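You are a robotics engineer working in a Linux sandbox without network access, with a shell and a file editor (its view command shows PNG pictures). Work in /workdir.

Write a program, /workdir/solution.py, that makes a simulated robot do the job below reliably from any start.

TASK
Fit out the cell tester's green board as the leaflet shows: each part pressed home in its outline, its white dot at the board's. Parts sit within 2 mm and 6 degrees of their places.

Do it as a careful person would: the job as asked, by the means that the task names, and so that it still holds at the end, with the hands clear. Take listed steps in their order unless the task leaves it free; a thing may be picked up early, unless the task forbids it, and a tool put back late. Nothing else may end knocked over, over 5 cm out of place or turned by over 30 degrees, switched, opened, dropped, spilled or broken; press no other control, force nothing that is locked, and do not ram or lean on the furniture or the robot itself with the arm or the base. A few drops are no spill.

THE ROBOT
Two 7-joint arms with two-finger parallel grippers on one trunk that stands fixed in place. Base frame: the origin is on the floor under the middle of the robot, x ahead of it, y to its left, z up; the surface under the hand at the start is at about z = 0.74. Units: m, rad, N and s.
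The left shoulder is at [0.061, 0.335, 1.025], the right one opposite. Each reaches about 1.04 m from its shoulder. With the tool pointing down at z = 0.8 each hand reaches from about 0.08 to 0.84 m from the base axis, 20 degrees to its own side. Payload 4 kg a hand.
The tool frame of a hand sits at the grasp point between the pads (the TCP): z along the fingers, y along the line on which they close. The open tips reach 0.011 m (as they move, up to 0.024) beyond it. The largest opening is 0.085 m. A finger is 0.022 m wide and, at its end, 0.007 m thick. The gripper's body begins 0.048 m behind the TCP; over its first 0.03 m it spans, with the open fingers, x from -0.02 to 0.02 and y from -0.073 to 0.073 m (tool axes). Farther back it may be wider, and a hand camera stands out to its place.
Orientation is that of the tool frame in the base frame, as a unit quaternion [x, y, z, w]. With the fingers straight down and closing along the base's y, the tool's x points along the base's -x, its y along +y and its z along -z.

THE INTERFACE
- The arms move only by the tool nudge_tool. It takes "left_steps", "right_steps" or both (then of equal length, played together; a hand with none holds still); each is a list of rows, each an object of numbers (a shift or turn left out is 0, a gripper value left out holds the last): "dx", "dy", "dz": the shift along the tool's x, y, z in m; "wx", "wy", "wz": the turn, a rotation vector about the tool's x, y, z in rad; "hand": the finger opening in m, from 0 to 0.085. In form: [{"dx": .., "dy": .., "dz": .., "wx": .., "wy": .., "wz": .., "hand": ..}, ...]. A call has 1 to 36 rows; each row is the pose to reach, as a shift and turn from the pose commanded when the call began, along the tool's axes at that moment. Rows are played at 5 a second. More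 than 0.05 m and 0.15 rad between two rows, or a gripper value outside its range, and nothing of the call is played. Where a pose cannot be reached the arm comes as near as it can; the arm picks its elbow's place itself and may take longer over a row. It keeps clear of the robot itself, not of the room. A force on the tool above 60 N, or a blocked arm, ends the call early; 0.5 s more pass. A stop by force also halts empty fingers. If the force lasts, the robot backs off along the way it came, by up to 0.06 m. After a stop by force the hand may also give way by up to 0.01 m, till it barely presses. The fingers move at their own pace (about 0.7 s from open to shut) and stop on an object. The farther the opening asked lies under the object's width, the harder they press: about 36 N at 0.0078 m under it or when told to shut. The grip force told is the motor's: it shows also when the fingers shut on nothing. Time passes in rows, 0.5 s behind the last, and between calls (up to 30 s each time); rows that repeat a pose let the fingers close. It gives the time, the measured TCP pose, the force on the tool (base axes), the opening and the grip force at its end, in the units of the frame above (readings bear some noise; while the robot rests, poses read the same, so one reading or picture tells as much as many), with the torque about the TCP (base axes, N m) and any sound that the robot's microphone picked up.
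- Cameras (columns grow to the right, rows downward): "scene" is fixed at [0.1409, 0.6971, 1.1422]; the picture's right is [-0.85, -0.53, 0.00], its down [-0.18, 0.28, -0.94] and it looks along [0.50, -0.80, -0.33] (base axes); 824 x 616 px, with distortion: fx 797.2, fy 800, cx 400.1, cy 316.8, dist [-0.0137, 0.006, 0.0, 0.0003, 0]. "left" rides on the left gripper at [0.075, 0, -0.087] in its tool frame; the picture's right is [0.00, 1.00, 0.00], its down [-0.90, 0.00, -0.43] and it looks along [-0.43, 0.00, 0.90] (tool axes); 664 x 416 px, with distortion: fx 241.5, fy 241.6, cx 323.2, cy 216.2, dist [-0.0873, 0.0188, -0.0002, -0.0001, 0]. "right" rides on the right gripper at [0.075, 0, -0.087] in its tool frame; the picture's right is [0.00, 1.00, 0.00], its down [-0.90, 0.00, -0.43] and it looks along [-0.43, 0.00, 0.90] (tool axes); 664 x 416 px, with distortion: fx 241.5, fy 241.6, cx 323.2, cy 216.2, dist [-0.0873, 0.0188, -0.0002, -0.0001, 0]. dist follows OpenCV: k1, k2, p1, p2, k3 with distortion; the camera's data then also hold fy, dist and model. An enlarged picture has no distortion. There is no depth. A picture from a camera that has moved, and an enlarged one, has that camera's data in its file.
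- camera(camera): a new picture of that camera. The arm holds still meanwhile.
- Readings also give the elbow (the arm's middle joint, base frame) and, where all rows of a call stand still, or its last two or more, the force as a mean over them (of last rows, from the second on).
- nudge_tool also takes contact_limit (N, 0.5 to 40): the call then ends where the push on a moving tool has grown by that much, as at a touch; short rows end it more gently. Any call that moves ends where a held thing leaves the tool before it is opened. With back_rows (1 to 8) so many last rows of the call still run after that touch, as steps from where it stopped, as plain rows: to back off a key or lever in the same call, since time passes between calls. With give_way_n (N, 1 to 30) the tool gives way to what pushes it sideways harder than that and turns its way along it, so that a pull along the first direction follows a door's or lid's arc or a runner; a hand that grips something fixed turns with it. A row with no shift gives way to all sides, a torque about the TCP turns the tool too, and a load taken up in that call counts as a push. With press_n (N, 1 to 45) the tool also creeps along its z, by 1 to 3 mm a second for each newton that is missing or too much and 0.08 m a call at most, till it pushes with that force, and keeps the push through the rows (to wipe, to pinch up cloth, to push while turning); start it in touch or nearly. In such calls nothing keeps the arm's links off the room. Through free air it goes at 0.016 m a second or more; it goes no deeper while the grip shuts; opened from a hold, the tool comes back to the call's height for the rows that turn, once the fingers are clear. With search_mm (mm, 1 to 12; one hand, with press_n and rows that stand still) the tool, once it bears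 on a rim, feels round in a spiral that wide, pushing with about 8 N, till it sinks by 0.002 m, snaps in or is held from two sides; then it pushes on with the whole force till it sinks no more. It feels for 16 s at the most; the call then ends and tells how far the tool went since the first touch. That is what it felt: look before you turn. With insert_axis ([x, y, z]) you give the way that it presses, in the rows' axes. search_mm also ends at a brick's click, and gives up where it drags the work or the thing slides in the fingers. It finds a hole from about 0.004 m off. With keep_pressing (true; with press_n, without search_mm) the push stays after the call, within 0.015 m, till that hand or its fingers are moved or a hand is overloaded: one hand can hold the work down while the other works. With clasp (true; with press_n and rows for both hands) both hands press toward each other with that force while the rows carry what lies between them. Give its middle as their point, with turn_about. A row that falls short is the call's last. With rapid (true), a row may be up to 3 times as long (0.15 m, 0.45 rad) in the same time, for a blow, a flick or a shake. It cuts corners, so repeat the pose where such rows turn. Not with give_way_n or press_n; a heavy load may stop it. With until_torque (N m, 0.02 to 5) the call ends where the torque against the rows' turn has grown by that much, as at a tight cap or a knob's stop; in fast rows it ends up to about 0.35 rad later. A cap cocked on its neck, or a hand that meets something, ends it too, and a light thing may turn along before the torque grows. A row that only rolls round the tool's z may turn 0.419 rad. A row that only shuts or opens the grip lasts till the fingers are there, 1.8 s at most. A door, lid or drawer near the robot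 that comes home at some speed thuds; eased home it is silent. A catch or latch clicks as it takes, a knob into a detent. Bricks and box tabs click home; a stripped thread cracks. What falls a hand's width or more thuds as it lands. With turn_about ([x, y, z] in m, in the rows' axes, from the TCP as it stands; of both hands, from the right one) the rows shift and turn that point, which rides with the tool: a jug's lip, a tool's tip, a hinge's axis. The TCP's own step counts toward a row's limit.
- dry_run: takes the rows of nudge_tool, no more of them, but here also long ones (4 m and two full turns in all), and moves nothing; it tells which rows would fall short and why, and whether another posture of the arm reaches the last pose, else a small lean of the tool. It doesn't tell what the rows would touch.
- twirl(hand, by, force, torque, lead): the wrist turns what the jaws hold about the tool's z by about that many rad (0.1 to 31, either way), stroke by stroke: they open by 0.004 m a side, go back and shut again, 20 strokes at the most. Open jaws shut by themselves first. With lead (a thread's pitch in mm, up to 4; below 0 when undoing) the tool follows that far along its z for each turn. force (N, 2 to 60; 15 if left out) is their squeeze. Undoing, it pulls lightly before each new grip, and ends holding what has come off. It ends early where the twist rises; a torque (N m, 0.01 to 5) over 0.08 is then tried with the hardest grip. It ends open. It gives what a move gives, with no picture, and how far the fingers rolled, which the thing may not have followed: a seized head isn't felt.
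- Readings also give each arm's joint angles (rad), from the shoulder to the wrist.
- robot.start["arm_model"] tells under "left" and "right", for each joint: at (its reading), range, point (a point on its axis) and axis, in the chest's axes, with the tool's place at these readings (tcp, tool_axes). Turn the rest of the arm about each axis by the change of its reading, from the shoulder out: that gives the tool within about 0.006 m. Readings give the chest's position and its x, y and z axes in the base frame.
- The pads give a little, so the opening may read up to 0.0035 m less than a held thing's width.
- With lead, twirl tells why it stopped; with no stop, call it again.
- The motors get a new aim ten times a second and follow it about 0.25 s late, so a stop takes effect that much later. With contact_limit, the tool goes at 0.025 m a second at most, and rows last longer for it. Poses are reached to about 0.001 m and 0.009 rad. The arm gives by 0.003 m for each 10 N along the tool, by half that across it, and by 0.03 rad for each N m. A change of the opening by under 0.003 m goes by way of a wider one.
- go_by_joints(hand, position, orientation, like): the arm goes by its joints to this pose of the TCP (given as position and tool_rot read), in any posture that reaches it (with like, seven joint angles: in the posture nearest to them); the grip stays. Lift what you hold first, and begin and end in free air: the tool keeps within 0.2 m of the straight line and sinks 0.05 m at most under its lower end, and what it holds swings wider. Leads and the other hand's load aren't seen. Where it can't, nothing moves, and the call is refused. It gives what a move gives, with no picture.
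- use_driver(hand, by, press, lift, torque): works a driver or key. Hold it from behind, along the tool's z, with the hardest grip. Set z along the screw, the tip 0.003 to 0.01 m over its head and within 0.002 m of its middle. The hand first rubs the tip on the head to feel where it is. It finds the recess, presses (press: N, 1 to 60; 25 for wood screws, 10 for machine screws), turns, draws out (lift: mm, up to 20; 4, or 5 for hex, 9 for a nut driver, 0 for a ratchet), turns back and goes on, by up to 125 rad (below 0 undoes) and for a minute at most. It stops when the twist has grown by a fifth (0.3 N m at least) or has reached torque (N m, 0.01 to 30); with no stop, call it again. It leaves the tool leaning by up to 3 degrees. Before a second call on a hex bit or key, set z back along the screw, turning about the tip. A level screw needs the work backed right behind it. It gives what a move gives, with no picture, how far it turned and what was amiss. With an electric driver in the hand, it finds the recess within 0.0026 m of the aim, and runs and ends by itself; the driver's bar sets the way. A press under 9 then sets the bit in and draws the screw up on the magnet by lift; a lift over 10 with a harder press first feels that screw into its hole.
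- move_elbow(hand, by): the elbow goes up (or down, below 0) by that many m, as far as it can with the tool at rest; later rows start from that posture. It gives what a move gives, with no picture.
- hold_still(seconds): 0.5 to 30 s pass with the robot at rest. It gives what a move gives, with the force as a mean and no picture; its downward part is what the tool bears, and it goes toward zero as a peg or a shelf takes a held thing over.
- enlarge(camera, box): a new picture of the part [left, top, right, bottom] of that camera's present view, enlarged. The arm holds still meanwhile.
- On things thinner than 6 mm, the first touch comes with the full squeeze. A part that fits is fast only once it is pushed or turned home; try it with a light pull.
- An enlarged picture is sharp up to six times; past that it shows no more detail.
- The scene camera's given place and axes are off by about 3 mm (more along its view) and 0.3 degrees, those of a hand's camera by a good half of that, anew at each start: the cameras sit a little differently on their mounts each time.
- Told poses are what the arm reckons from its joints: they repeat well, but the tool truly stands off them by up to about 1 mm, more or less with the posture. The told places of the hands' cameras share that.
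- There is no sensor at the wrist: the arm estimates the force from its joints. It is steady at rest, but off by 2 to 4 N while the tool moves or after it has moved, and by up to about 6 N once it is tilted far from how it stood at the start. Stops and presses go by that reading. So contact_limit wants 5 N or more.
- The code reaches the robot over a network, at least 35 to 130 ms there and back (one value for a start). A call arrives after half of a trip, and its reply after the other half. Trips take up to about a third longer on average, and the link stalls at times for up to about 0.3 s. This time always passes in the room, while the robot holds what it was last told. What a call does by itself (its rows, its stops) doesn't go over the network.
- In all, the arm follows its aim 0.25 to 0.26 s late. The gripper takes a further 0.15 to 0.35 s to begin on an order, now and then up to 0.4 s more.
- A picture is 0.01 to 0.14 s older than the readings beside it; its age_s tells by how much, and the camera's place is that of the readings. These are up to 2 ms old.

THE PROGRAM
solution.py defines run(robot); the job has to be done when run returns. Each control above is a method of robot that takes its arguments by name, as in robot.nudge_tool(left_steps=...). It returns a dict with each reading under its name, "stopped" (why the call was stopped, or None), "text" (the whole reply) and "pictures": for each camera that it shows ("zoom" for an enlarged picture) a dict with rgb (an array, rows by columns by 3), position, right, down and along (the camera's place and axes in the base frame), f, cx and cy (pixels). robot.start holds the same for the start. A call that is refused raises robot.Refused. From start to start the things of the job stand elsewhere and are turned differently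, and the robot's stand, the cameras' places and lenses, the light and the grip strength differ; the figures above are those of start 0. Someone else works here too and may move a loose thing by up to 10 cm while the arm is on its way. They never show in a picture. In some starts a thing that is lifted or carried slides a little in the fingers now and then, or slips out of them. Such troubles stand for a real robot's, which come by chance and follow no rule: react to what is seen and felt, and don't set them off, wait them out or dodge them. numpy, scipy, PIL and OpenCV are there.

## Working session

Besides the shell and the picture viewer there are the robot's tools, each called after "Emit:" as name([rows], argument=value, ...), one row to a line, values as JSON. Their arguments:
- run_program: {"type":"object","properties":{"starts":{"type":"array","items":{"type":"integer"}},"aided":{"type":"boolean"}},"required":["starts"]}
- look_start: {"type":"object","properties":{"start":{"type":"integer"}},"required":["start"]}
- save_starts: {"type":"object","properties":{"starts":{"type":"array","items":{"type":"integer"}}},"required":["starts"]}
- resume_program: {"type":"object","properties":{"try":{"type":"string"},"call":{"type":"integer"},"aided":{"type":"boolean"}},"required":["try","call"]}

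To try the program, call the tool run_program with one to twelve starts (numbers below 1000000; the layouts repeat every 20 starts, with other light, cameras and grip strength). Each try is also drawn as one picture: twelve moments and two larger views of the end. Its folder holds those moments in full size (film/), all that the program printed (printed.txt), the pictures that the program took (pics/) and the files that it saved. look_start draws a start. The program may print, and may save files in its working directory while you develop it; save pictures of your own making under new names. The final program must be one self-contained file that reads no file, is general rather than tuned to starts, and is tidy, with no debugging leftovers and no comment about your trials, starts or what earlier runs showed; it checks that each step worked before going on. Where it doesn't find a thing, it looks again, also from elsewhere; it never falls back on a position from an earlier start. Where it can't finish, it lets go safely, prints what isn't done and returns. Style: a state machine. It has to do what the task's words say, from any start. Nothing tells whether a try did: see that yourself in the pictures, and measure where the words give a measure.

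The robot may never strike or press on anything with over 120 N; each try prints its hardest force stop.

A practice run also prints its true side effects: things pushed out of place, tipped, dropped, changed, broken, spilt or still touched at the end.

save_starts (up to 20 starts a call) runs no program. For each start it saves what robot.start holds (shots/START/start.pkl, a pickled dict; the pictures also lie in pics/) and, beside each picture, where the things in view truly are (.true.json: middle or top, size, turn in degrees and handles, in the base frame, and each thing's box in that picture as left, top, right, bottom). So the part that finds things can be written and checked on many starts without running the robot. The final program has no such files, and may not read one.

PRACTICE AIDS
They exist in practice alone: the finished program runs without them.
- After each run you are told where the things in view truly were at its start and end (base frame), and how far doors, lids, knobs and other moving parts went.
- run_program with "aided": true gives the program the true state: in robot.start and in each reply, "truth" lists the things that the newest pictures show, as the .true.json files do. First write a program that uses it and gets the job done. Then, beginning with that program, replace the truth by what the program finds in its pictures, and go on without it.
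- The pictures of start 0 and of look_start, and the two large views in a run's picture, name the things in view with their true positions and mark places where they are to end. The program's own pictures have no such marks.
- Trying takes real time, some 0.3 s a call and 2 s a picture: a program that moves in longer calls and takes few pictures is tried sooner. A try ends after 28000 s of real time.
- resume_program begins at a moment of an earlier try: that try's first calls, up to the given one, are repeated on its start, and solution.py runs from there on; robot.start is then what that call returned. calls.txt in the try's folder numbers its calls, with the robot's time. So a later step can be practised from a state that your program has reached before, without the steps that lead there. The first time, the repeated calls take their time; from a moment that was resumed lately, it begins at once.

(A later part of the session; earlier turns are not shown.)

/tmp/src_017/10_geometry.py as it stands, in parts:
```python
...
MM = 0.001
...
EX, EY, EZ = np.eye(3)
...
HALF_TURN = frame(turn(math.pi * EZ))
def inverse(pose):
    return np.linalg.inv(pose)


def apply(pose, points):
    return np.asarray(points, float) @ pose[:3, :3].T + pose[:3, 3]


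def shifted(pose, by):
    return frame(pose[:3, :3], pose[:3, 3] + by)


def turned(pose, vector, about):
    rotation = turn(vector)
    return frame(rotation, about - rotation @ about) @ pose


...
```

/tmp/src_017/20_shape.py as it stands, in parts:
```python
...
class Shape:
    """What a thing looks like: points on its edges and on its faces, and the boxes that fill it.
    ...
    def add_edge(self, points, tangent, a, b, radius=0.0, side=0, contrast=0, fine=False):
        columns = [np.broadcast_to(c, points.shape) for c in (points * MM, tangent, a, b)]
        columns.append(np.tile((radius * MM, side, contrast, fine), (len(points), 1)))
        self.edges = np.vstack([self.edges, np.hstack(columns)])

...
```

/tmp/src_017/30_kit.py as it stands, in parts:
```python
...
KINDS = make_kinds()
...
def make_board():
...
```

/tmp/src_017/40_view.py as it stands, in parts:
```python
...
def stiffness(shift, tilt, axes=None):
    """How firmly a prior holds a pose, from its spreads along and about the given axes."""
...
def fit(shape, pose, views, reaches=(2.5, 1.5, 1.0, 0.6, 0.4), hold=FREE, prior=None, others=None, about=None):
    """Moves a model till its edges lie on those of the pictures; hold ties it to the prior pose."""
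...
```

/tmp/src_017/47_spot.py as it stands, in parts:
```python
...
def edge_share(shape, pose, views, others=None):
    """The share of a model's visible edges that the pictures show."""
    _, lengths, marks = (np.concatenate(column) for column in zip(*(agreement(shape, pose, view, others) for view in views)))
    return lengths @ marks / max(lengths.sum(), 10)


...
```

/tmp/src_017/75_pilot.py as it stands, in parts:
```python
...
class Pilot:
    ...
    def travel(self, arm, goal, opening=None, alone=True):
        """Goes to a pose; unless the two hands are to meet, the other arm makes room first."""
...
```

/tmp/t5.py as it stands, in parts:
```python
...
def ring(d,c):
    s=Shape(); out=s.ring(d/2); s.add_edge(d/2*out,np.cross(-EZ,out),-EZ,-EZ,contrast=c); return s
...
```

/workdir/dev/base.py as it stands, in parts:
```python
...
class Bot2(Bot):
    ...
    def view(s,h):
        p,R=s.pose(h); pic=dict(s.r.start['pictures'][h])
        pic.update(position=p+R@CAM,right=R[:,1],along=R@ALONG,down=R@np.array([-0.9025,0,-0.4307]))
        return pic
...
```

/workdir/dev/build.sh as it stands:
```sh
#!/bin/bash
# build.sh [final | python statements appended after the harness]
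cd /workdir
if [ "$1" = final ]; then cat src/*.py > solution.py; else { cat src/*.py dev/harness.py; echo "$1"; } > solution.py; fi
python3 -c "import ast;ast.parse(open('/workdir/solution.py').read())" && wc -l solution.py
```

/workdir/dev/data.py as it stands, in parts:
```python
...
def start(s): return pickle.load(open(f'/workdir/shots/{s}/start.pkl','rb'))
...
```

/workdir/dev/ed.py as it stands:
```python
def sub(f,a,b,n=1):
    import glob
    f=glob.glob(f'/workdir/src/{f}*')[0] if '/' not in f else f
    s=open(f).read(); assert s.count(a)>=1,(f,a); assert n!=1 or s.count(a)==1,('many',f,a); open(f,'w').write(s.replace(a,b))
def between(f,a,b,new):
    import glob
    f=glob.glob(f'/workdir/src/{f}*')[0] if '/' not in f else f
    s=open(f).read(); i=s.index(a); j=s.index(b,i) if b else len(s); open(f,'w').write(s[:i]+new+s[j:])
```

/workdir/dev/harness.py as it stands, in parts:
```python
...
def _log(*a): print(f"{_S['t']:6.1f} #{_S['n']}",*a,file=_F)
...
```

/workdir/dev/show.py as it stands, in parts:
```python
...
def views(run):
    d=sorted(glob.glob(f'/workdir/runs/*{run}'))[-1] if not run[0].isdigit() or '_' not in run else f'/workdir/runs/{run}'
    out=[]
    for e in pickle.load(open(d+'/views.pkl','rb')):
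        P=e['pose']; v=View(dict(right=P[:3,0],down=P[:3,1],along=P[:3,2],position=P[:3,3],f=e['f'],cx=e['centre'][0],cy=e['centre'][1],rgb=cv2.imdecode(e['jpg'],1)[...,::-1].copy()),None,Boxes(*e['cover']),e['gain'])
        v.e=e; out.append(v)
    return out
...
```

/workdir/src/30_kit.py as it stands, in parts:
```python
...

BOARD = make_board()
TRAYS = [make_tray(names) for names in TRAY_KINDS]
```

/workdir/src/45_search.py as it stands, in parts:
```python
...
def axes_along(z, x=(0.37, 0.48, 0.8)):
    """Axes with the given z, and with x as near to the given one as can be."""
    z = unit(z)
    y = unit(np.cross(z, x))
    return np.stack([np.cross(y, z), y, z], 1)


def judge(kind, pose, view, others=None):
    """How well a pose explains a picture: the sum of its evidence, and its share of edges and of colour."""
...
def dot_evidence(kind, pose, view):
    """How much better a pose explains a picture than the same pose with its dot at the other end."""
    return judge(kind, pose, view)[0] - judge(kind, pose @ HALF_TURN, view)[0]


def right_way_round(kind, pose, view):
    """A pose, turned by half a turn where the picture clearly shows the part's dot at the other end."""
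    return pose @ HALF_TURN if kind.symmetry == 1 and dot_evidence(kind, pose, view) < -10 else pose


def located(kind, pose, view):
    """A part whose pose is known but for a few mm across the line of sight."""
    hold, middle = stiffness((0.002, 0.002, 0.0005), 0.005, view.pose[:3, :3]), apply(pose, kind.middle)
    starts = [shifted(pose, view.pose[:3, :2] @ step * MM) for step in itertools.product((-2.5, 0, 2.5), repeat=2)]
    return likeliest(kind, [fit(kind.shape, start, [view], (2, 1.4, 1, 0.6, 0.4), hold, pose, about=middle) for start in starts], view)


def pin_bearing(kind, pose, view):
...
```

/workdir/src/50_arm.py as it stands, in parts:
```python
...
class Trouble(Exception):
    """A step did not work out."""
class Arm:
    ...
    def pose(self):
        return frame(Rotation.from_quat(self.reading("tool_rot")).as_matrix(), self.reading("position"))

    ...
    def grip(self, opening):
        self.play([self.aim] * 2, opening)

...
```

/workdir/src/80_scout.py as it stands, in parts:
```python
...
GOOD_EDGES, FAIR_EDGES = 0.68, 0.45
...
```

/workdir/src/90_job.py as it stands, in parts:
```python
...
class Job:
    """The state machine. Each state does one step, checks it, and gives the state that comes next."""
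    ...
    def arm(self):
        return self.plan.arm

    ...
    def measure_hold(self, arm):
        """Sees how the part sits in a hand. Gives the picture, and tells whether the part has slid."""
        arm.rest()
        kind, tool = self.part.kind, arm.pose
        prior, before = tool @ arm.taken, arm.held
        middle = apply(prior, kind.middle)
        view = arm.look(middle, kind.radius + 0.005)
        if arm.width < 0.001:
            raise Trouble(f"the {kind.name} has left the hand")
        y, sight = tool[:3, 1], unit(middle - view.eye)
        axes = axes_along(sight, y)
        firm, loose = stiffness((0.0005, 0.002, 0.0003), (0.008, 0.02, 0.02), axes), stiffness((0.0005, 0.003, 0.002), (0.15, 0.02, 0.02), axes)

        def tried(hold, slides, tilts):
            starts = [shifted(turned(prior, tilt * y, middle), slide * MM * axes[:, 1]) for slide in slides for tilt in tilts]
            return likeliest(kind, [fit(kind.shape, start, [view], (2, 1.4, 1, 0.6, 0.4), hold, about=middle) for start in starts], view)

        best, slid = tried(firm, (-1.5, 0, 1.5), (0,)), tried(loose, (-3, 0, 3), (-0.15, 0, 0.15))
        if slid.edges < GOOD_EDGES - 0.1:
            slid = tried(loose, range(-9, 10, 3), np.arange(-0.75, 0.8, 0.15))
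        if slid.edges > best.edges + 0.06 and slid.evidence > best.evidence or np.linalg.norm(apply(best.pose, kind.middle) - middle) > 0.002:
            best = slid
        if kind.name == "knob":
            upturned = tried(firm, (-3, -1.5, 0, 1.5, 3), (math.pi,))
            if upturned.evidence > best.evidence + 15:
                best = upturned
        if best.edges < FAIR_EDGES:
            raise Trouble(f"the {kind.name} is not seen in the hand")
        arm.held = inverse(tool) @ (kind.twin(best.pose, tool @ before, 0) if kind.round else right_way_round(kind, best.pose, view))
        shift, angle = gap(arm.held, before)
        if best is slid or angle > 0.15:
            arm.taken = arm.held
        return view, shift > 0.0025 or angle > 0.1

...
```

```bash
cd /workdir && cat > /tmp/e4.py <<'EOF'
import sys; sys.path.insert(0,'/workdir/dev')
from ed import *
between('90','        if kind.name == "knob":\n            upturned','        if best.edges < FAIR_EDGES:\n            raise','')
sub('90','''            raise Trouble(f"the {kind.name} has left the hand")
        y, sight''','''            raise Trouble(f"the {kind.name} has left the hand")
        if kind.name == "knob":
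            prior = right_way_round(kind, prior, view)
        y, sight''')
between('45','def right_way_round(','def located(','''def right_way_round(kind, pose, view):
    """A pose, turned round where the picture clearly shows the part's dot or the knob's bore at the other end."""
    if kind.name == "knob":
        middle = apply(pose, kind.middle)
        up, across, _ = axes_along(middle - view.eye, pose[:3, 2]).T
        over, hold = turned(pose, math.pi * across, middle), stiffness(0.002, 0.001)
        fits = [fit(BORE, shifted(over, step * MM * up), [view], (1.4, 1, 0.6), hold) for step in (-1.5, 0, 1.5)]
        return over if max(edge_share(BORE, bore, [view]) for bore in fits) > 0.47 else pose
    return pose @ HALF_TURN if kind.symmetry == 1 and dot_evidence(kind, pose, view) < -10 else pose


''')
sub('30','''BOARD = make_board()''','''def make_bore():
    """The rim of the bore in the knob's underside."""
    bore = Shape()
    rim = bore.ring(3.9)
    bore.add_edge(3.9 * rim, np.cross(rim, EZ), -EZ, -EZ)
    return bore


BORE = make_bore()
BOARD = make_board()''')
EOF
python3 /tmp/e4.py; cat > /tmp/t6.py <<'EOF'
import sys; sys.path.insert(0,'/workdir/dev')
from show import *
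kind=KINDS['knob']; N=0
for d in sorted(glob.glob('/workdir/runs/01[479]_*')):
    run=d.split('/')[-1]
    try: V=views(run)
    except Exception: continue
    for n,v in enumerate(V):
        for k,P in v.e['items']:
            if k=='knob':
                N+=1
                if right_way_round(kind,P,v) is not P: print(run,n,v.e['state'],'e %.2f'%judge(kind,P,v)[1],end=' | ')
print(N)
EOF
python3 /tmp/t6.py; dev/build.sh
```

```text
019_start8 109 inspect e 0.61 | 019_start8 110 hand_over e 0.59 | 019_start8 112 inspect e 0.23 | 019_start8 113 inspect e 0.49 | 019_start8 114 align e 0.39 | 019_start8 115 inspect e 0.38 | 019_start8 118 search e 0.47 | 151
2705 solution.py
```

```bash
cd /workdir && cat >> dev/harness.py <<'EOF'

_DROP=0.0; _DROPPED=set(); _al=Job.align
@functools.wraps(_al)
def _a(self):
    k=self.world.slots.index(self.slot); arm=self.arm
    rng=np.random.default_rng(int(self.link.robot.start['pictures']['scene']['rgb'].sum())+k)
    if k not in _DROPPED and rng.random()<_DROP:
        _DROPPED.add(k)
        self.pilot.travel(arm,shifted(self.plan.way.seat,np.array([-rng.uniform(0,0.05),rng.uniform(-0.03,0.03),0.055]))@inverse(arm.held))
        arm.grip(arm.width+0.01); arm.grip(0.0); _log('!!! Trouble DROPPED')
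        raise Trouble('dropped '+self.slot.kind.name)
    return _al(self)
Job.align=_a
EOF
dev/build.sh "_DROP=0.35; _LIMIT=3000"
```

```text
2718 solution.py
```

Emit:
run_program(starts=[15,0,1,5,2,18], aided=true)

```text
start 15: the program ran to its end; ended at 2744 s after 1946 calls; force stops 0; side effects: none; picture: runs/020_start15/film.png
truly, at the start (base frame, m): processor module middle [0.423, 0.061, 0.747], turned 106.0 degrees; relay middle [0.586, 0.306, 0.757], turned -36.0 degrees; charger card middle [0.618, 0.128, 0.763], turned -90.0 degrees; charger card middle [0.56, 0.266, 0.763], turned -90.0 degrees; terminal plug middle [0.709, 0.138, 0.746], turned 157.0 degrees; fuse middle [0.547, 0.181, 0.748], turned -91.0 degrees; buzzer middle [0.581, 0.217, 0.754], turned 70.0 degrees; display module middle [0.614, -0.238, 0.752], turned -105.0 degrees; radio module middle [0.7, -0.259, 0.746], turned 5.0 degrees; relay middle [0.553, -0.479, 0.751], turned -71.0 degrees; charger card middle [0.56, -0.274, 0.763], turned -90.0 degrees; charger card middle [0.56, -0.348, 0.763], turned -90.0 degrees; terminal plug middle [0.455, -0.102, 0.746], turned 157.0 degrees; knurled knob middle [0.441, -0.362, 0.748], turned 43.0 degrees; first module board middle [0.56, 0.2, 0.747], turned -90.0 degrees; green main board middle [0.6, -0.07, 0.759], turned -90.0 degrees
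truly, at the end (base frame, m): processor module middle [0.594, -0.008, 0.77], turned -90.0 degrees; relay middle [0.644, -0.13, 0.775], turned -90.0 degrees; charger card middle [0.646, -0.018, 0.778], turned 90.0 degrees; charger card middle [0.646, 0.02, 0.778], turned -90.0 degrees; terminal plug middle [0.546, 0.018, 0.774], turned -90.0 degrees; fuse middle [0.546, -0.066, 0.774], turned 89.0 degrees; buzzer middle [0.546, -0.11, 0.772], turned 90.0 degrees; display module middle [0.594, -0.136, 0.77], turned -90.0 degrees; radio module middle [0.594, -0.07, 0.77], turned -90.0 degrees; relay middle [0.644, -0.164, 0.775], turned -90.0 degrees; charger card middle [0.646, -0.056, 0.779], turned 90.0 degrees; charger card middle [0.622, -0.093, 0.764], turned 137.0 degrees; terminal plug middle [0.546, -0.022, 0.774], turned -90.0 degrees; knurled knob middle [0.546, -0.154, 0.778], turned -11.0 degrees; second module board middle [0.56, -0.34, 0.747], turned -90.0 degrees; yellow lead middle [0.677, -0.532, 0.742]
Trouble: the radio was not gripped
Trouble: dropped card
Trouble: dropped card
Trouble: dropped relay
Trouble: dropped relay
Not fitted: card
done 13 t 2743.9

start 0: the program ran to its end; ended at 1938 s after 1472 calls; force stops 0; side effects: none; picture: runs/020_start0/film.png
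truly, at the start (base frame, m): processor module middle [0.499, 0.014, 0.747], turned 107.0 degrees; relay middle [0.569, 0.118, 0.757], turned -147.0 degrees; charger card middle [0.718, 0.11, 0.763], turned -92.0 degrees; charger card middle [0.665, 0.25, 0.763], turned -92.0 degrees; terminal plug middle [0.543, -0.129, 0.746], turned -38.0 degrees; fuse middle [0.64, 0.345, 0.743], turned 25.0 degrees; buzzer middle [0.557, -0.018, 0.748], turned 26.0 degrees; display module middle [0.7, -0.326, 0.752], turned 108.0 degrees; radio module middle [0.578, -0.197, 0.746], turned 25.0 degrees; relay middle [0.738, -0.473, 0.748], turned -176.0 degrees; charger card middle [0.66, -0.274, 0.763], turned -90.0 degrees; charger card middle [0.66, -0.348, 0.763], turned -90.0 degrees; terminal plug middle [0.594, -0.388, 0.756], turned -129.0 degrees; knurled knob middle [0.635, -0.504, 0.748], turned 164.0 degrees; first module board middle [0.663, 0.184, 0.747], turned -92.0 degrees; second module board middle [0.66, -0.34, 0.747], turned -90.0 degrees
truly, at the end (base frame, m): processor module middle [0.694, -0.008, 0.77], turned -90.0 degrees; relay middle [0.744, -0.13, 0.775], turned -90.0 degrees; charger card middle [0.746, -0.018, 0.778], turned -90.0 degrees; charger card middle [0.746, 0.021, 0.778], turned 90.0 degrees; terminal plug middle [0.646, 0.019, 0.774], turned -90.0 degrees; fuse middle [0.646, -0.065, 0.774], turned -90.0 degrees; buzzer middle [0.646, -0.11, 0.772], turned 90.0 degrees; display module middle [0.694, -0.136, 0.77], turned -90.0 degrees; radio module middle [0.694, -0.069, 0.77], turned -90.0 degrees; relay middle [0.744, -0.164, 0.775], turned -90.0 degrees; charger card middle [0.746, -0.055, 0.778], turned 90.0 degrees; charger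 card middle [0.746, -0.093, 0.778], turned 90.0 degrees; terminal plug middle [0.646, -0.021, 0.774], turned -90.0 degrees; knurled knob middle [0.646, -0.154, 0.778], turned -138.0 degrees; second module board middle [0.66, -0.34, 0.747], turned -90.0 degrees
Trouble: dropped processor
Trouble: dropped card
Trouble: the card was not gripped
Trouble: dropped buzzer
All parts are fitted.
done 14 t 1937.5

start 1: the program ran to its end; ended at 2205 s after 1638 calls; force stops 0; side effects: none; picture: runs/020_start1/film.png
truly, at the start (base frame, m): processor module middle [0.496, 0.248, 0.749], turned -161.0 degrees; relay middle [0.791, 0.368, 0.751], turned -31.0 degrees; charger card middle [0.668, 0.228, 0.763], turned -90.0 degrees; charger card middle [0.61, 0.366, 0.763], turned -90.0 degrees; terminal plug middle [0.477, 0.363, 0.746], turned -34.0 degrees; fuse middle [0.493, 0.117, 0.743], turned 20.0 degrees; buzzer middle [0.538, 0.171, 0.747], turned 175.0 degrees; display module middle [0.523, -0.201, 0.752], turned 123.0 degrees; radio module middle [0.711, -0.249, 0.75], turned 168.0 degrees; relay middle [0.588, -0.113, 0.751], turned -2.0 degrees; charger card middle [0.61, -0.174, 0.763], turned -90.0 degrees; charger card middle [0.61, -0.248, 0.763], turned -90.0 degrees; terminal plug middle [0.617, -0.385, 0.746], turned 114.0 degrees; knurled knob middle [0.572, -0.349, 0.754], turned 33.0 degrees; second module board middle [0.61, -0.24, 0.747], turned -90.0 degrees; first module board middle [0.61, 0.3, 0.747], turned -90.0 degrees
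truly, at the end (base frame, m): processor module middle [0.645, 0.092, 0.77], turned -90.0 degrees; relay middle [0.695, -0.03, 0.775], turned -90.0 degrees; charger card middle [0.696, 0.083, 0.778], turned 91.0 degrees; charger card middle [0.696, 0.12, 0.778], turned -90.0 degrees; terminal plug middle [0.596, 0.119, 0.774], turned -90.0 degrees; fuse middle [0.597, 0.035, 0.774], turned 88.0 degrees; buzzer middle [0.597, -0.01, 0.772], turned 90.0 degrees; display module middle [0.645, -0.036, 0.77], turned -90.0 degrees; radio module middle [0.645, 0.03, 0.77], turned -90.0 degrees; relay middle [0.695, -0.064, 0.775], turned -90.0 degrees; charger card middle [0.697, 0.045, 0.778], turned 90.0 degrees; charger card middle [0.697, 0.007, 0.778], turned -90.0 degrees; terminal plug middle [0.597, 0.078, 0.774], turned -90.0 degrees; knurled knob middle [0.597, -0.054, 0.778], turned -160.0 degrees; first module board middle [0.61, 0.3, 0.747], turned -90.0 degrees; black lead middle [0.727, -0.532, 0.742]
Trouble: dropped processor
Trouble: dropped card
Trouble: dropped card
Trouble: dropped plug
Trouble: dropped buzzer
Trouble: dropped fuse
All parts are fitted.
done 14 t 2204.8

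start 5: the program ran to its end; ended at 3002 s after 1961 calls; force stops 0; side effects: none; picture: runs/020_start5/film.png
truly, at the start (base frame, m): processor module middle [0.552, 0.172, 0.747], turned 74.0 degrees; relay middle [0.619, 0.05, 0.751], turned -158.0 degrees; charger card middle [0.778, 0.091, 0.763], turned -92.0 degrees; charger card middle [0.724, 0.231, 0.763], turned -92.0 degrees; terminal plug middle [0.688, 0.165, 0.752], turned -58.0 degrees; fuse middle [0.609, -0.032, 0.743], turned 132.0 degrees; buzzer middle [0.654, 0.02, 0.748], turned 12.0 degrees; display module middle [0.559, -0.285, 0.746], turned 27.0 degrees; radio module middle [0.861, -0.365, 0.746], turned 78.0 degrees; relay middle [0.574, -0.397, 0.751], turned 62.0 degrees; charger card middle [0.724, -0.329, 0.763], turned -92.0 degrees; charger card middle [0.722, -0.403, 0.763], turned -92.0 degrees; terminal plug middle [0.635, -0.093, 0.746], turned 13.0 degrees; knurled knob middle [0.718, -0.365, 0.754], turned -89.0 degrees; first module board middle [0.722, 0.165, 0.747], turned -92.0 degrees
truly, at the end (base frame, m): processor module middle [0.744, -0.058, 0.77], turned -90.0 degrees; relay middle [0.619, 0.05, 0.751], turned -158.0 degrees; charger card middle [0.796, -0.067, 0.778], turned -90.0 degrees; charger card middle [0.796, -0.03, 0.778], turned -90.0 degrees; terminal plug middle [0.688, 0.165, 0.752], turned -58.0 degrees; fuse middle [0.609, -0.032, 0.743], turned 132.0 degrees; buzzer middle [0.654, 0.02, 0.748], turned 12.0 degrees; display module middle [0.744, -0.186, 0.77], turned -90.0 degrees; radio module middle [0.744, -0.12, 0.77], turned -90.0 degrees; relay middle [0.574, -0.397, 0.751], turned 62.0 degrees;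 charger card middle [0.78, -0.155, 0.764], turned 177.0 degrees; charger card middle [0.722, -0.403, 0.763], turned -92.0 degrees; terminal plug middle [0.635, -0.093, 0.746], turned 13.0 degrees; knurled knob middle [0.718, -0.365, 0.754], turned -89.0 degrees; second module board middle [0.722, -0.395, 0.747], turned -92.0 degrees; first module board middle [0.722, 0.165, 0.747], turned -92.0 degrees
Trouble: dropped radio
Trouble: the radio has slid off its socket
Trouble: the right arm was held up on its way
Trouble: the left arm was held up on its way
Trouble: dropped card
Trouble: dropped card
Trouble: the card takes too many tries
Trouble: the card was not gripped
Trouble: the card was not gripped
Trouble: the card was not gripped
CRASH lution.py", line 1227, in rest
    self.link.call("hold_still", seconds=0.5)
    ~~~~~~~~~~~~~~^^^^^^^^^^^^^^^^^^^^^^^^^^^
  File "solution.py", line 2582, in _lcall
    if _S['t']>_LIMIT: raise KeyboardInterrupt('time')
                       ^^^^^^^^^^^^^^^^^^^^^^^^^^^^^^^
KeyboardInterrupt: time

done 5 t 3002.4

start 2: the program ran to its end; ended at 3001 s after 2095 calls; force stops 0; side effects: ct terminal1 is still touched; picture: runs/020_start2/film.png
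truly, at the start (base frame, m): processor module middle [0.734, 0.279, 0.747], turned 58.0 degrees; relay middle [0.553, 0.012, 0.748], turned -21.0 degrees; charger card middle [0.668, 0.078, 0.763], turned -90.0 degrees; charger card middle [0.61, 0.216, 0.763], turned -90.0 degrees; terminal plug middle [0.463, 0.007, 0.746], turned 160.0 degrees; fuse middle [0.53, 0.136, 0.748], turned 14.0 degrees; buzzer middle [0.709, 0.222, 0.748], turned -86.0 degrees; display module middle [0.512, -0.373, 0.749], turned 98.0 degrees; radio module middle [0.487, -0.108, 0.746], turned 69.0 degrees; relay middle [0.629, -0.542, 0.751], turned -33.0 degrees; charger card middle [0.61, -0.324, 0.763], turned -90.0 degrees; charger card middle [0.61, -0.398, 0.763], turned -90.0 degrees; terminal plug middle [0.55, -0.253, 0.746], turned -74.0 degrees; knurled knob middle [0.677, -0.511, 0.751], turned -7.0 degrees; first module board middle [0.61, 0.15, 0.747], turned -90.0 degrees; second module board middle [0.61, -0.39, 0.747], turned -90.0 degrees
truly, at the end (base frame, m): processor module middle [0.644, -0.057, 0.77], turned -90.0 degrees; relay middle [0.694, -0.179, 0.775], turned -90.0 degrees; charger card middle [0.696, -0.067, 0.778], turned -89.0 degrees; charger card middle [0.695, -0.029, 0.778], turned 90.0 degrees; terminal plug middle [0.595, -0.031, 0.774], turned -90.0 degrees; fuse middle [0.53, 0.136, 0.748], turned 14.0 degrees; buzzer middle [0.709, 0.222, 0.748], turned -86.0 degrees; display module middle [0.644, -0.185, 0.77], turned -90.0 degrees; radio module middle [0.644, -0.119, 0.77], turned -90.0 degrees; relay middle [0.694, -0.213, 0.775], turned -90.0 degrees; charger card middle [0.696, -0.143, 0.778], turned -90.0 degrees; charger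 card middle [0.658, -0.103, 0.776], turned 95.0 degrees; terminal plug middle [0.5, -0.001, 0.811], turned 180.0 degrees; knurled knob middle [0.677, -0.511, 0.751], turned -7.0 degrees; first module board middle [0.61, 0.15, 0.747], turned -90.0 degrees; green main board middle [0.65, -0.119, 0.759], turned -90.0 degrees
Trouble: dropped processor
Trouble: dropped display
Trouble: dropped card
Trouble: the card was not gripped
Trouble: the card was not gripped
Trouble: the plug was not gripped
CRASH lution.py", line 1227, in rest
    self.link.call("hold_still", seconds=0.5)
    ~~~~~~~~~~~~~~^^^^^^^^^^^^^^^^^^^^^^^^^^^
  File "solution.py", line 2582, in _lcall
    if _S['t']>_LIMIT: raise KeyboardInterrupt('time')
                       ^^^^^^^^^^^^^^^^^^^^^^^^^^^^^^^
KeyboardInterrupt: time

done 10 t 3001.2

start 18: the program ran to its end; ended at 1966 s after 1503 calls; force stops 0; side effects: none; picture: runs/020_start18/film.png
truly, at the start (base frame, m): processor module middle [0.443, 0.208, 0.747], turned -17.0 degrees; relay middle [0.455, 0.416, 0.751], turned -74.0 degrees; charger card middle [0.624, 0.312, 0.763], turned -93.0 degrees; charger card middle [0.574, 0.453, 0.763], turned -93.0 degrees; terminal plug middle [0.68, 0.3, 0.746], turned -80.0 degrees; fuse middle [0.383, 0.017, 0.743], turned 121.0 degrees; buzzer middle [0.491, 0.381, 0.754], turned -76.0 degrees; display module middle [0.644, -0.076, 0.749], turned -26.0 degrees; radio module middle [0.465, 0.072, 0.746], turned 61.0 degrees; relay middle [0.68, -0.189, 0.749], turned 83.0 degrees; charger card middle [0.56, -0.124, 0.763], turned -90.0 degrees; charger card middle [0.56, -0.198, 0.763], turned -90.0 degrees; terminal plug middle [0.457, -0.3, 0.747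], turned 103.0 degrees; knurled knob middle [0.532, -0.081, 0.754], turned -148.0 degrees; first module board middle [0.57, 0.387, 0.747], turned -93.0 degrees; second module board middle [0.56, -0.19, 0.747], turned -90.0 degrees
truly, at the end (base frame, m): processor module middle [0.594, 0.142, 0.77], turned -90.0 degrees; relay middle [0.644, 0.02, 0.775], turned -90.0 degrees; charger card middle [0.646, 0.132, 0.778], turned -91.0 degrees; charger card middle [0.646, 0.17, 0.778], turned -90.0 degrees; terminal plug middle [0.546, 0.168, 0.774], turned -91.0 degrees; fuse middle [0.546, 0.085, 0.774], turned -91.0 degrees; buzzer middle [0.546, 0.04, 0.772], turned -91.0 degrees; display module middle [0.594, 0.014, 0.77], turned -90.0 degrees; radio module middle [0.594, 0.08, 0.77], turned -90.0 degrees; relay middle [0.644, -0.014, 0.775], turned -90.0 degrees; charger card middle [0.646, 0.094, 0.778], turned -90.0 degrees; charger card middle [0.646, 0.056, 0.778], turned -90.0 degrees; terminal plug middle [0.546, 0.128, 0.774], turned -90.0 degrees; knurled knob middle [0.546, -0.004, 0.778], turned -170.0 degrees; first module board middle [0.57, 0.387, 0.747], turned -93.0 degrees; yellow lead middle [0.677, -0.382, 0.742]
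Trouble: dropped processor
Trouble: dropped radio
Trouble: dropped card
Trouble: dropped relay
Trouble: dropped plug
Trouble: dropped buzzer
All parts are fitted.
done 14 t 1966.5
```

```bash
cd /workdir; ls runs | tail -12; wc -l src/*; cat dev/harness.py; cat dev/sum.py
```

```text
019_start16
019_start18
019_start19
019_start7
019_start8
019_start9
020_start0
020_start1
020_start15
020_start18
020_start2
020_start5
    12 src/00_head.py
   150 src/10_geometry.py
   147 src/20_shape.py
   159 src/30_kit.py
   181 src/40_view.py
   229 src/45_search.py
   147 src/47_spot.py
   288 src/50_arm.py
   142 src/60_world.py
   330 src/70_plan.py
   135 src/75_pilot.py
   241 src/80_scout.py
   410 src/90_job.py
  2571 total


# ================= dev harness =================
import pickle as _pk, time as _tm, traceback as _tb
_F=open('log.txt','w',buffering=1); _V=[]; _S={'job':None,'t':0,'n':0,'state':''}
def _log(*a): print(f"{_S['t']:6.1f} #{_S['n']}",*a,file=_F)
def _f(v,k=1,d=1): return '['+' '.join(f'{x*k:.{d}f}' for x in np.ravel(v))+']'
def _rel(P): return _f(P[:3,3],1e3)+_f(turn_vector(P[:3,:3]),1/DEG)
_call=Link.call
def _lcall(self,c,**k):
    if _S['t']>_LIMIT: raise KeyboardInterrupt('time')
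    r=_call(self,c,**k); _S['t']=r.get('t',_S['t']); _S['n']+=1
    if r.get('truth'): _S['truth']=r['truth']
    if c not in('enlarge','hold_still'):
        ex=[l for l in r['text'].split('\n') if l and not l.startswith(('left_','right_','chest','t:','left joints','right joints'))]
        opt={a:b for a,b in k.items() if not a.endswith('_steps') and a!='insert_axis'}
        a=[x for x in self.arms if x.name+'_steps' in k or k.get('hand')==x.name][0]
        if opt or ex or r.get('stopped') or _S['state'] in('enter','push'):
            _log('   ',c[:5],a.name[0],opt,'pos',_f(a.pose[:3,3],1e3),'F',_f(a.force),'w',f'{a.width*1e3:.1f}',('TOUCH' if 'as much as was asked' in r['stopped'] else r['stopped']) if r.get('stopped') else '',' | '.join(l for l in ex if not l.startswith('stopped'))[:300])
        if a.reading('elbow')[2]<1.0: _log('    low elbow',a.name,a.reading('elbow'))
    return r
Link.call=_lcall
_would=Arm.would_reach
def _w(self,poses):
    r=_would(self,poses); _S['n']+=1
    if not r:
        st=math.ceil(len(poses)/34); _S['n']+=1
        try: _log('    ',len(poses),self.link.robot.dry_run(**{f"{self.name}_steps": self.rows(poses[::-1][::st][::-1])})['text'][:400].replace('\n',' | '))
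        except Exception as e: _log('    refused',e)
    if not r: _log('    dry-run short',self.name,_f(poses[-1][:3,3],1e3),_f(self.posture(poses[-1]),1,2),self.reading('joint angles'))
    return r
Arm.would_reach=_w
_look=Arm.look
def _lk(self,point,radius):
    v=_look(self,point,radius); v.n=len(_V)
    _V.append(dict(pose=v.pose,f=v.f,centre=v.centre,jpg=cv2.imencode('.jpg',v.rgb[...,::-1],[1,97,cv2.IMWRITE_JPEG_SAMPLING_FACTOR,cv2.IMWRITE_JPEG_SAMPLING_FACTOR_444])[1],cover=(v.cover.poses,v.cover.halves),gain=v.gain,arm=self.name,tool=self.pose,width=self.width,state=_S['state'],t=_S['t'],call=_S['n'],point=point,items=[],truth=_S.get('truth')))
    _S['view']=v
    return v
Arm.look=_lk
def _item(view,name,pose): _V[view.n]['items'].append((name,pose))
def _wrap(cls,name,after):
    fn=getattr(cls,name)
    @functools.wraps(fn)
    def w(self,*a,**k):
        t=_tm.process_time(); r=fn(self,*a,**k); after(self,r,_tm.process_time()-t,*a,**k); return r
    setattr(cls,name,w)
def _tilt(P): return f'tilt {math.degrees(math.acos(np.clip(P[2,2],-1,1))):.0f}'
def _a_sight(self,r,dt,kind,view,point,part=None):
    b=r; _item(view,kind.name,b.pose); _log(f'    v{view.n} sight {kind.name} ev {b.evidence:.0f} e {b.edges:.2f} c {b.colour:.2f} at',_f(apply(b.pose,kind.middle),1e3),_tilt(b.pose),f'{dt:.1f}s')
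_wrap(Scout,'sighting',_a_sight)
_wrap(Scout,'confirm',lambda s,r,dt,arm,part:_log('    now',r,_f(part.middle,1e3),_tilt(part.pose),f'{part.clarity:.2f}'))
_rt=Scout.refit_trays
def _r(self,view,point):
    old=[p for _,p in self.world.trays]; _rt(self,view,point)
    for o,(t,p) in zip(old,self.world.trays):
        _item(view,TRAYS.index(t),p)
        if o is not p: _log(f'    v{view.n} tray',_f(apply(p@inverse(o),point)-point,1e3),f'{gap(o,p)[1]/DEG:.1f}','>',_f(p[:2,3],1e3))
Scout.refit_trays=_r
def _a_board(self,r,dt,arm,views):
    for v in views: _item(v,'board',r)
    _log(f'    v{views[-1].n} board',_rel(inverse(self.world.board)@r),f'{edge_share(BOARD,r,views,self.world.part_boxes()+arm.body.at(arm.pose)[len(arm.shape):]):.2f}')
_wrap(Scout,'board_seen',_a_board)
def _a_turn(self,r,dt,part): _item(_S['view'],part.kind.name,part.pose); _log(f'    v{_S["view"].n} turn',_f(part.pose[:3,0],1,2))
_wrap(Scout,'find_dot',_a_turn)
_pb=pin_bearing
def pin_bearing(kind,pose,view):
    r=_pb(kind,pose,view); _item(view,kind.name,pose if r is None else r); _V[view.n]['prior']=pose
    _log(f'    v{view.n} pins','NONE' if r is None else _rel(inverse(pose)@r)+' e %.2f'%judge(kind,r,view)[1]); return r
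_wrap(Scout,'survey',lambda s,r,dt,*a:_log('    board',_rel(s.world.board),'trays',len(s.world.trays),'cal',[a.calibrated for a in s.link.arms],f'{dt:.0f}s'))
_mh=Job.measure_hold
def _m(self,arm):
    old=arm.held
    try: v,sl=_mh(self,arm)
    except Trouble: _item(_S['view'],self.part.kind.name,arm.pose@old); _log(f'    v{_S["view"].n} hold failed'); raise
    P=arm.pose@arm.held; _item(v,self.part.kind.name,P); m=self.part.kind.middle
    _log(f'    v{v.n} hold d',_f(apply(arm.held,m)-apply(old,m),1e3),_f(turn_vector(arm.held[:3,:3]@old[:3,:3].T),1/DEG),'e %.2f c %.2f'%judge(self.part.kind,P,v)[1:],'SLID' if sl else '','free' if arm.taken is arm.held else ''); return v,sl
Job.measure_hold=_m
def _gd(g):
    T=g.poses[0]; ax='x' if abs(T[0,1])>0.9 else 'y' if abs(T[1,1])>0.9 else 'r'
    return f'{ax}{np.degrees(np.arccos(np.clip(-T[2,2],-1,1))):.0f}@'+_f(apply(T,(0,0,tip_reach(g.widths[0]))),1e3,0)
def _a_plan(self,p,dt,*a,**k):
    _log('    plan',f'{p.arm.name[0]} {type(p.way).__name__} {p.cost:.1f} {_gd(p.grasp)}'+(' > '+_gd(p.way.grasp) if isinstance(p.way,Handover) else '') if p.grasp else f'{p.arm.name[0]} Shove {p.cost:.1f} push@'+_f(p.way.stroke,1e3,0) if p.arm else 'none',f'{dt:.1f}s')
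_wrap(Planner,'from_table',_a_plan); _wrap(Planner,'from_hand',_a_plan)
def _state(name):
    fn=getattr(Job,name)
    @functools.wraps(fn)
    def w(self):
        _S['state']=name; _S['job']=self
        if name!='choose': _log(name.upper(),self.slot.kind.name+str(self.world.slots.index(self.slot)) if self.slot else '')
        try: r=fn(self)
        except Exception as e: _log('!!!',type(e).__name__,e); raise
        if name=='survey' and _ONLY:
            for k,s in enumerate(self.world.slots): s.steps=0 if k in _ONLY else MOST_STEPS+1
        if name=='choose' and self.slot and self.world.slots.index(self.slot)>=_STOP: return self.finish
        return r
    setattr(Job,name,w)
for _n in ('survey','choose','approach','pick','inspect','hand_over','set_down','align','press','verify','recover','put_aside','finish','push','check','search','shove','enter','show'):
    if hasattr(Job,_n): _state(_n)
_lg=Job.let_go
def _l(self,arm,pose):
    _log('    release at',_rel(inverse(pose)@arm.pose@arm.held),'F',_f(arm.force)); _lg(self,arm,pose)
Job.let_go=_l
_STOP=99; _ONLY=None; _LIMIT=2300
_run=run
def run(robot):
    try: _run(robot)
    except (Exception,KeyboardInterrupt): _log(_tb.format_exc()); print('CRASH',_tb.format_exc()[-300:])
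    _pk.dump(_V,open('views.pkl','wb'))
    import resource; _log('rss',resource.getrusage(0).ru_maxrss//1000,'cpu',round(_tm.process_time()))
    j=_S['job']; print('done',sum(s.done for s in j.world.slots),'t',_S['t'])

_st=Arm.settle
def _s(self,pose,tolerance,**o):
    n=_S['n']; e0=(self.pose[:3,3]-pose[:3,3]); r=_st(self,pose,tolerance,**o)
    if np.min(tolerance)<0.001: _log('    settle',_f(e0,1e3),'->',_f(self.pose[:3,3]-pose[:3,3],1e3),f'{gap(self.pose,pose)[1]/DEG:.1f}deg',_S['n']-n,'calls')
    return r
Arm.settle=_s

def _a_slot(self,r,dt,slot,view,board):
    seat=board@inverse(self.world.board)@slot.part.pose; P=shifted(seat,(r or 0)*EZ); _item(view,slot.kind.name,P)
    _log(f'    v{view.n} seen',slot.kind.name,'NONE' if r is None else f'{r*1e3:.1f}')
_wrap(Scout,'in_slot',_a_slot)
_bd=Job.bear_down
def _b(self,arm,way,force):
    prof=[]; lift=arm.lift; z=lambda P:(P@arm.held-self.seat)[2,3]*1e3 if arm.load else (apply(P,tip_reach(0)*EZ)-apply(self.seat,self.slot.kind.flat))[2]*1e3
    x0=arm.pose[:2,3].copy()
    def l(*a,**k):
        n=self.link.snaps; r=lift(*a,**k); prof.append(f'{z(arm.pose):.1f}/{arm.force[2]:.0f}'+'*'*(self.link.snaps-n)); return r
    prof.append(f'{z(arm.pose):.1f}/{arm.force[2]:.0f}'); arm.lift=l
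    try: r=_bd(self,arm,way,force)
    finally: del arm.lift
    if len(prof)>1: _log('    profile',' '.join(prof),'xy',_f(arm.pose[:2,3]-x0,1e3),'F',_f(arm.force,1,0)); return r
Job.bear_down=_b

_DROP=0.0; _DROPPED=set(); _al=Job.align
@functools.wraps(_al)
def _a(self):
    k=self.world.slots.index(self.slot); arm=self.arm
    rng=np.random.default_rng(int(self.link.robot.start['pictures']['scene']['rgb'].sum())+k)
    if k not in _DROPPED and rng.random()<_DROP:
        _DROPPED.add(k)
        self.pilot.travel(arm,shifted(self.plan.way.seat,np.array([-rng.uniform(0,0.05),rng.uniform(-0.03,0.03),0.055]))@inverse(arm.held))
        arm.grip(arm.width+0.01); arm.grip(0.0); _log('!!! Trouble DROPPED')
        raise Trouble('dropped '+self.slot.kind.name)
    return _al(self)
Job.align=_a
"""sum.py run [slot filter] : one line a slot"""
import sys,re,glob
def short(path,only=None,limit=420):
    cur=None; rows={}; t0={}
    for l in open(path):
        m=re.match(r'\s*([\d.]+) #(\d+) (.*)',l)
        if not m: continue
        t,x=float(m[1]),m[3].strip()
        s=re.match(r'([A-Z_]{4,}) ?(\w*)$',x)
        if s:
            cur=s[2] or s[1]; t0.setdefault(cur,[t,t]); o={'APPROACH':'A','PICK':'P','INSPECT':'I','ALIGN':'AL','PRESS':'PR','ENTER':'E','VERIFY':'V','HAND_OVER':'H','SET_DOWN':'SD','RECOVER':'REC','PUT_ASIDE':'ASIDE'}.get(s[1],s[1])
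        elif x.startswith('plan'): o=re.sub(r'plan (\w) (\w)\w+ (\S+) (\w+)@\[(.*?)\]( > (\w+)@\[(.*?)\])?.*',lambda m:f'{m[1]}{m[2]}{m[3]}:{m[4]}'+(f'>{m[7]}' if m[6] else ''),x)
        elif 'hold d' in x:
            d=re.search(r'\[(.*?)\] \[(.*?)\] e (\S+)',x); a=max(abs(float(v)) for v in d[1].split()); b=max(abs(float(v)) for v in d[2].split())
            o=f'h{d[3][1:]}'+(f'({a:.1f},{b:.0f})' if a>1.2 or b>2.5 else '')+('f' if 'free' in x else '')
        elif 'sight' in x: o='s'+re.search(r' e (\S+)',x)[1][1:]
        elif 'search_mm' in x: o='SPIRAL'+(' snap' if 'snap' in x else '')
        elif ' seen ' in x and x[0]=='v': o=x.split()[-1]
        elif x.startswith('profile'): o='snap' if '*' in x else 'NOSNAP'
        elif x.startswith('!!!'): o='!'+x[12:50]
        elif 'heard' in x: o=re.search(r'heard: (.*)',x)[1][:20]
        elif 'dry-run' in x: o='dry'
        elif 'low elbow' in x: o='elbow'
        elif x.startswith('nudge') and 'stopped' in x or 'left the' in x: o='STOP'
        else: continue
        if cur: rows.setdefault(cur,[]).append(o); t0[cur][1]=t
    for k,v in rows.items():
        if not only or re.search(only,k): print(f'{k} {t0[k][0]:.0f}+{t0[k][1]-t0[k][0]:.0f}:',' '.join(v)[:limit])
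if __name__=='__main__':
    for d in sorted(glob.glob(f'/workdir/runs/{sys.argv[1]}*')): print(d.split('/')[-1]); short(d+'/log.txt',sys.argv[2] if len(sys.argv)>2 else None,int(sys.argv[3]) if len(sys.argv)>3 else 420)
```

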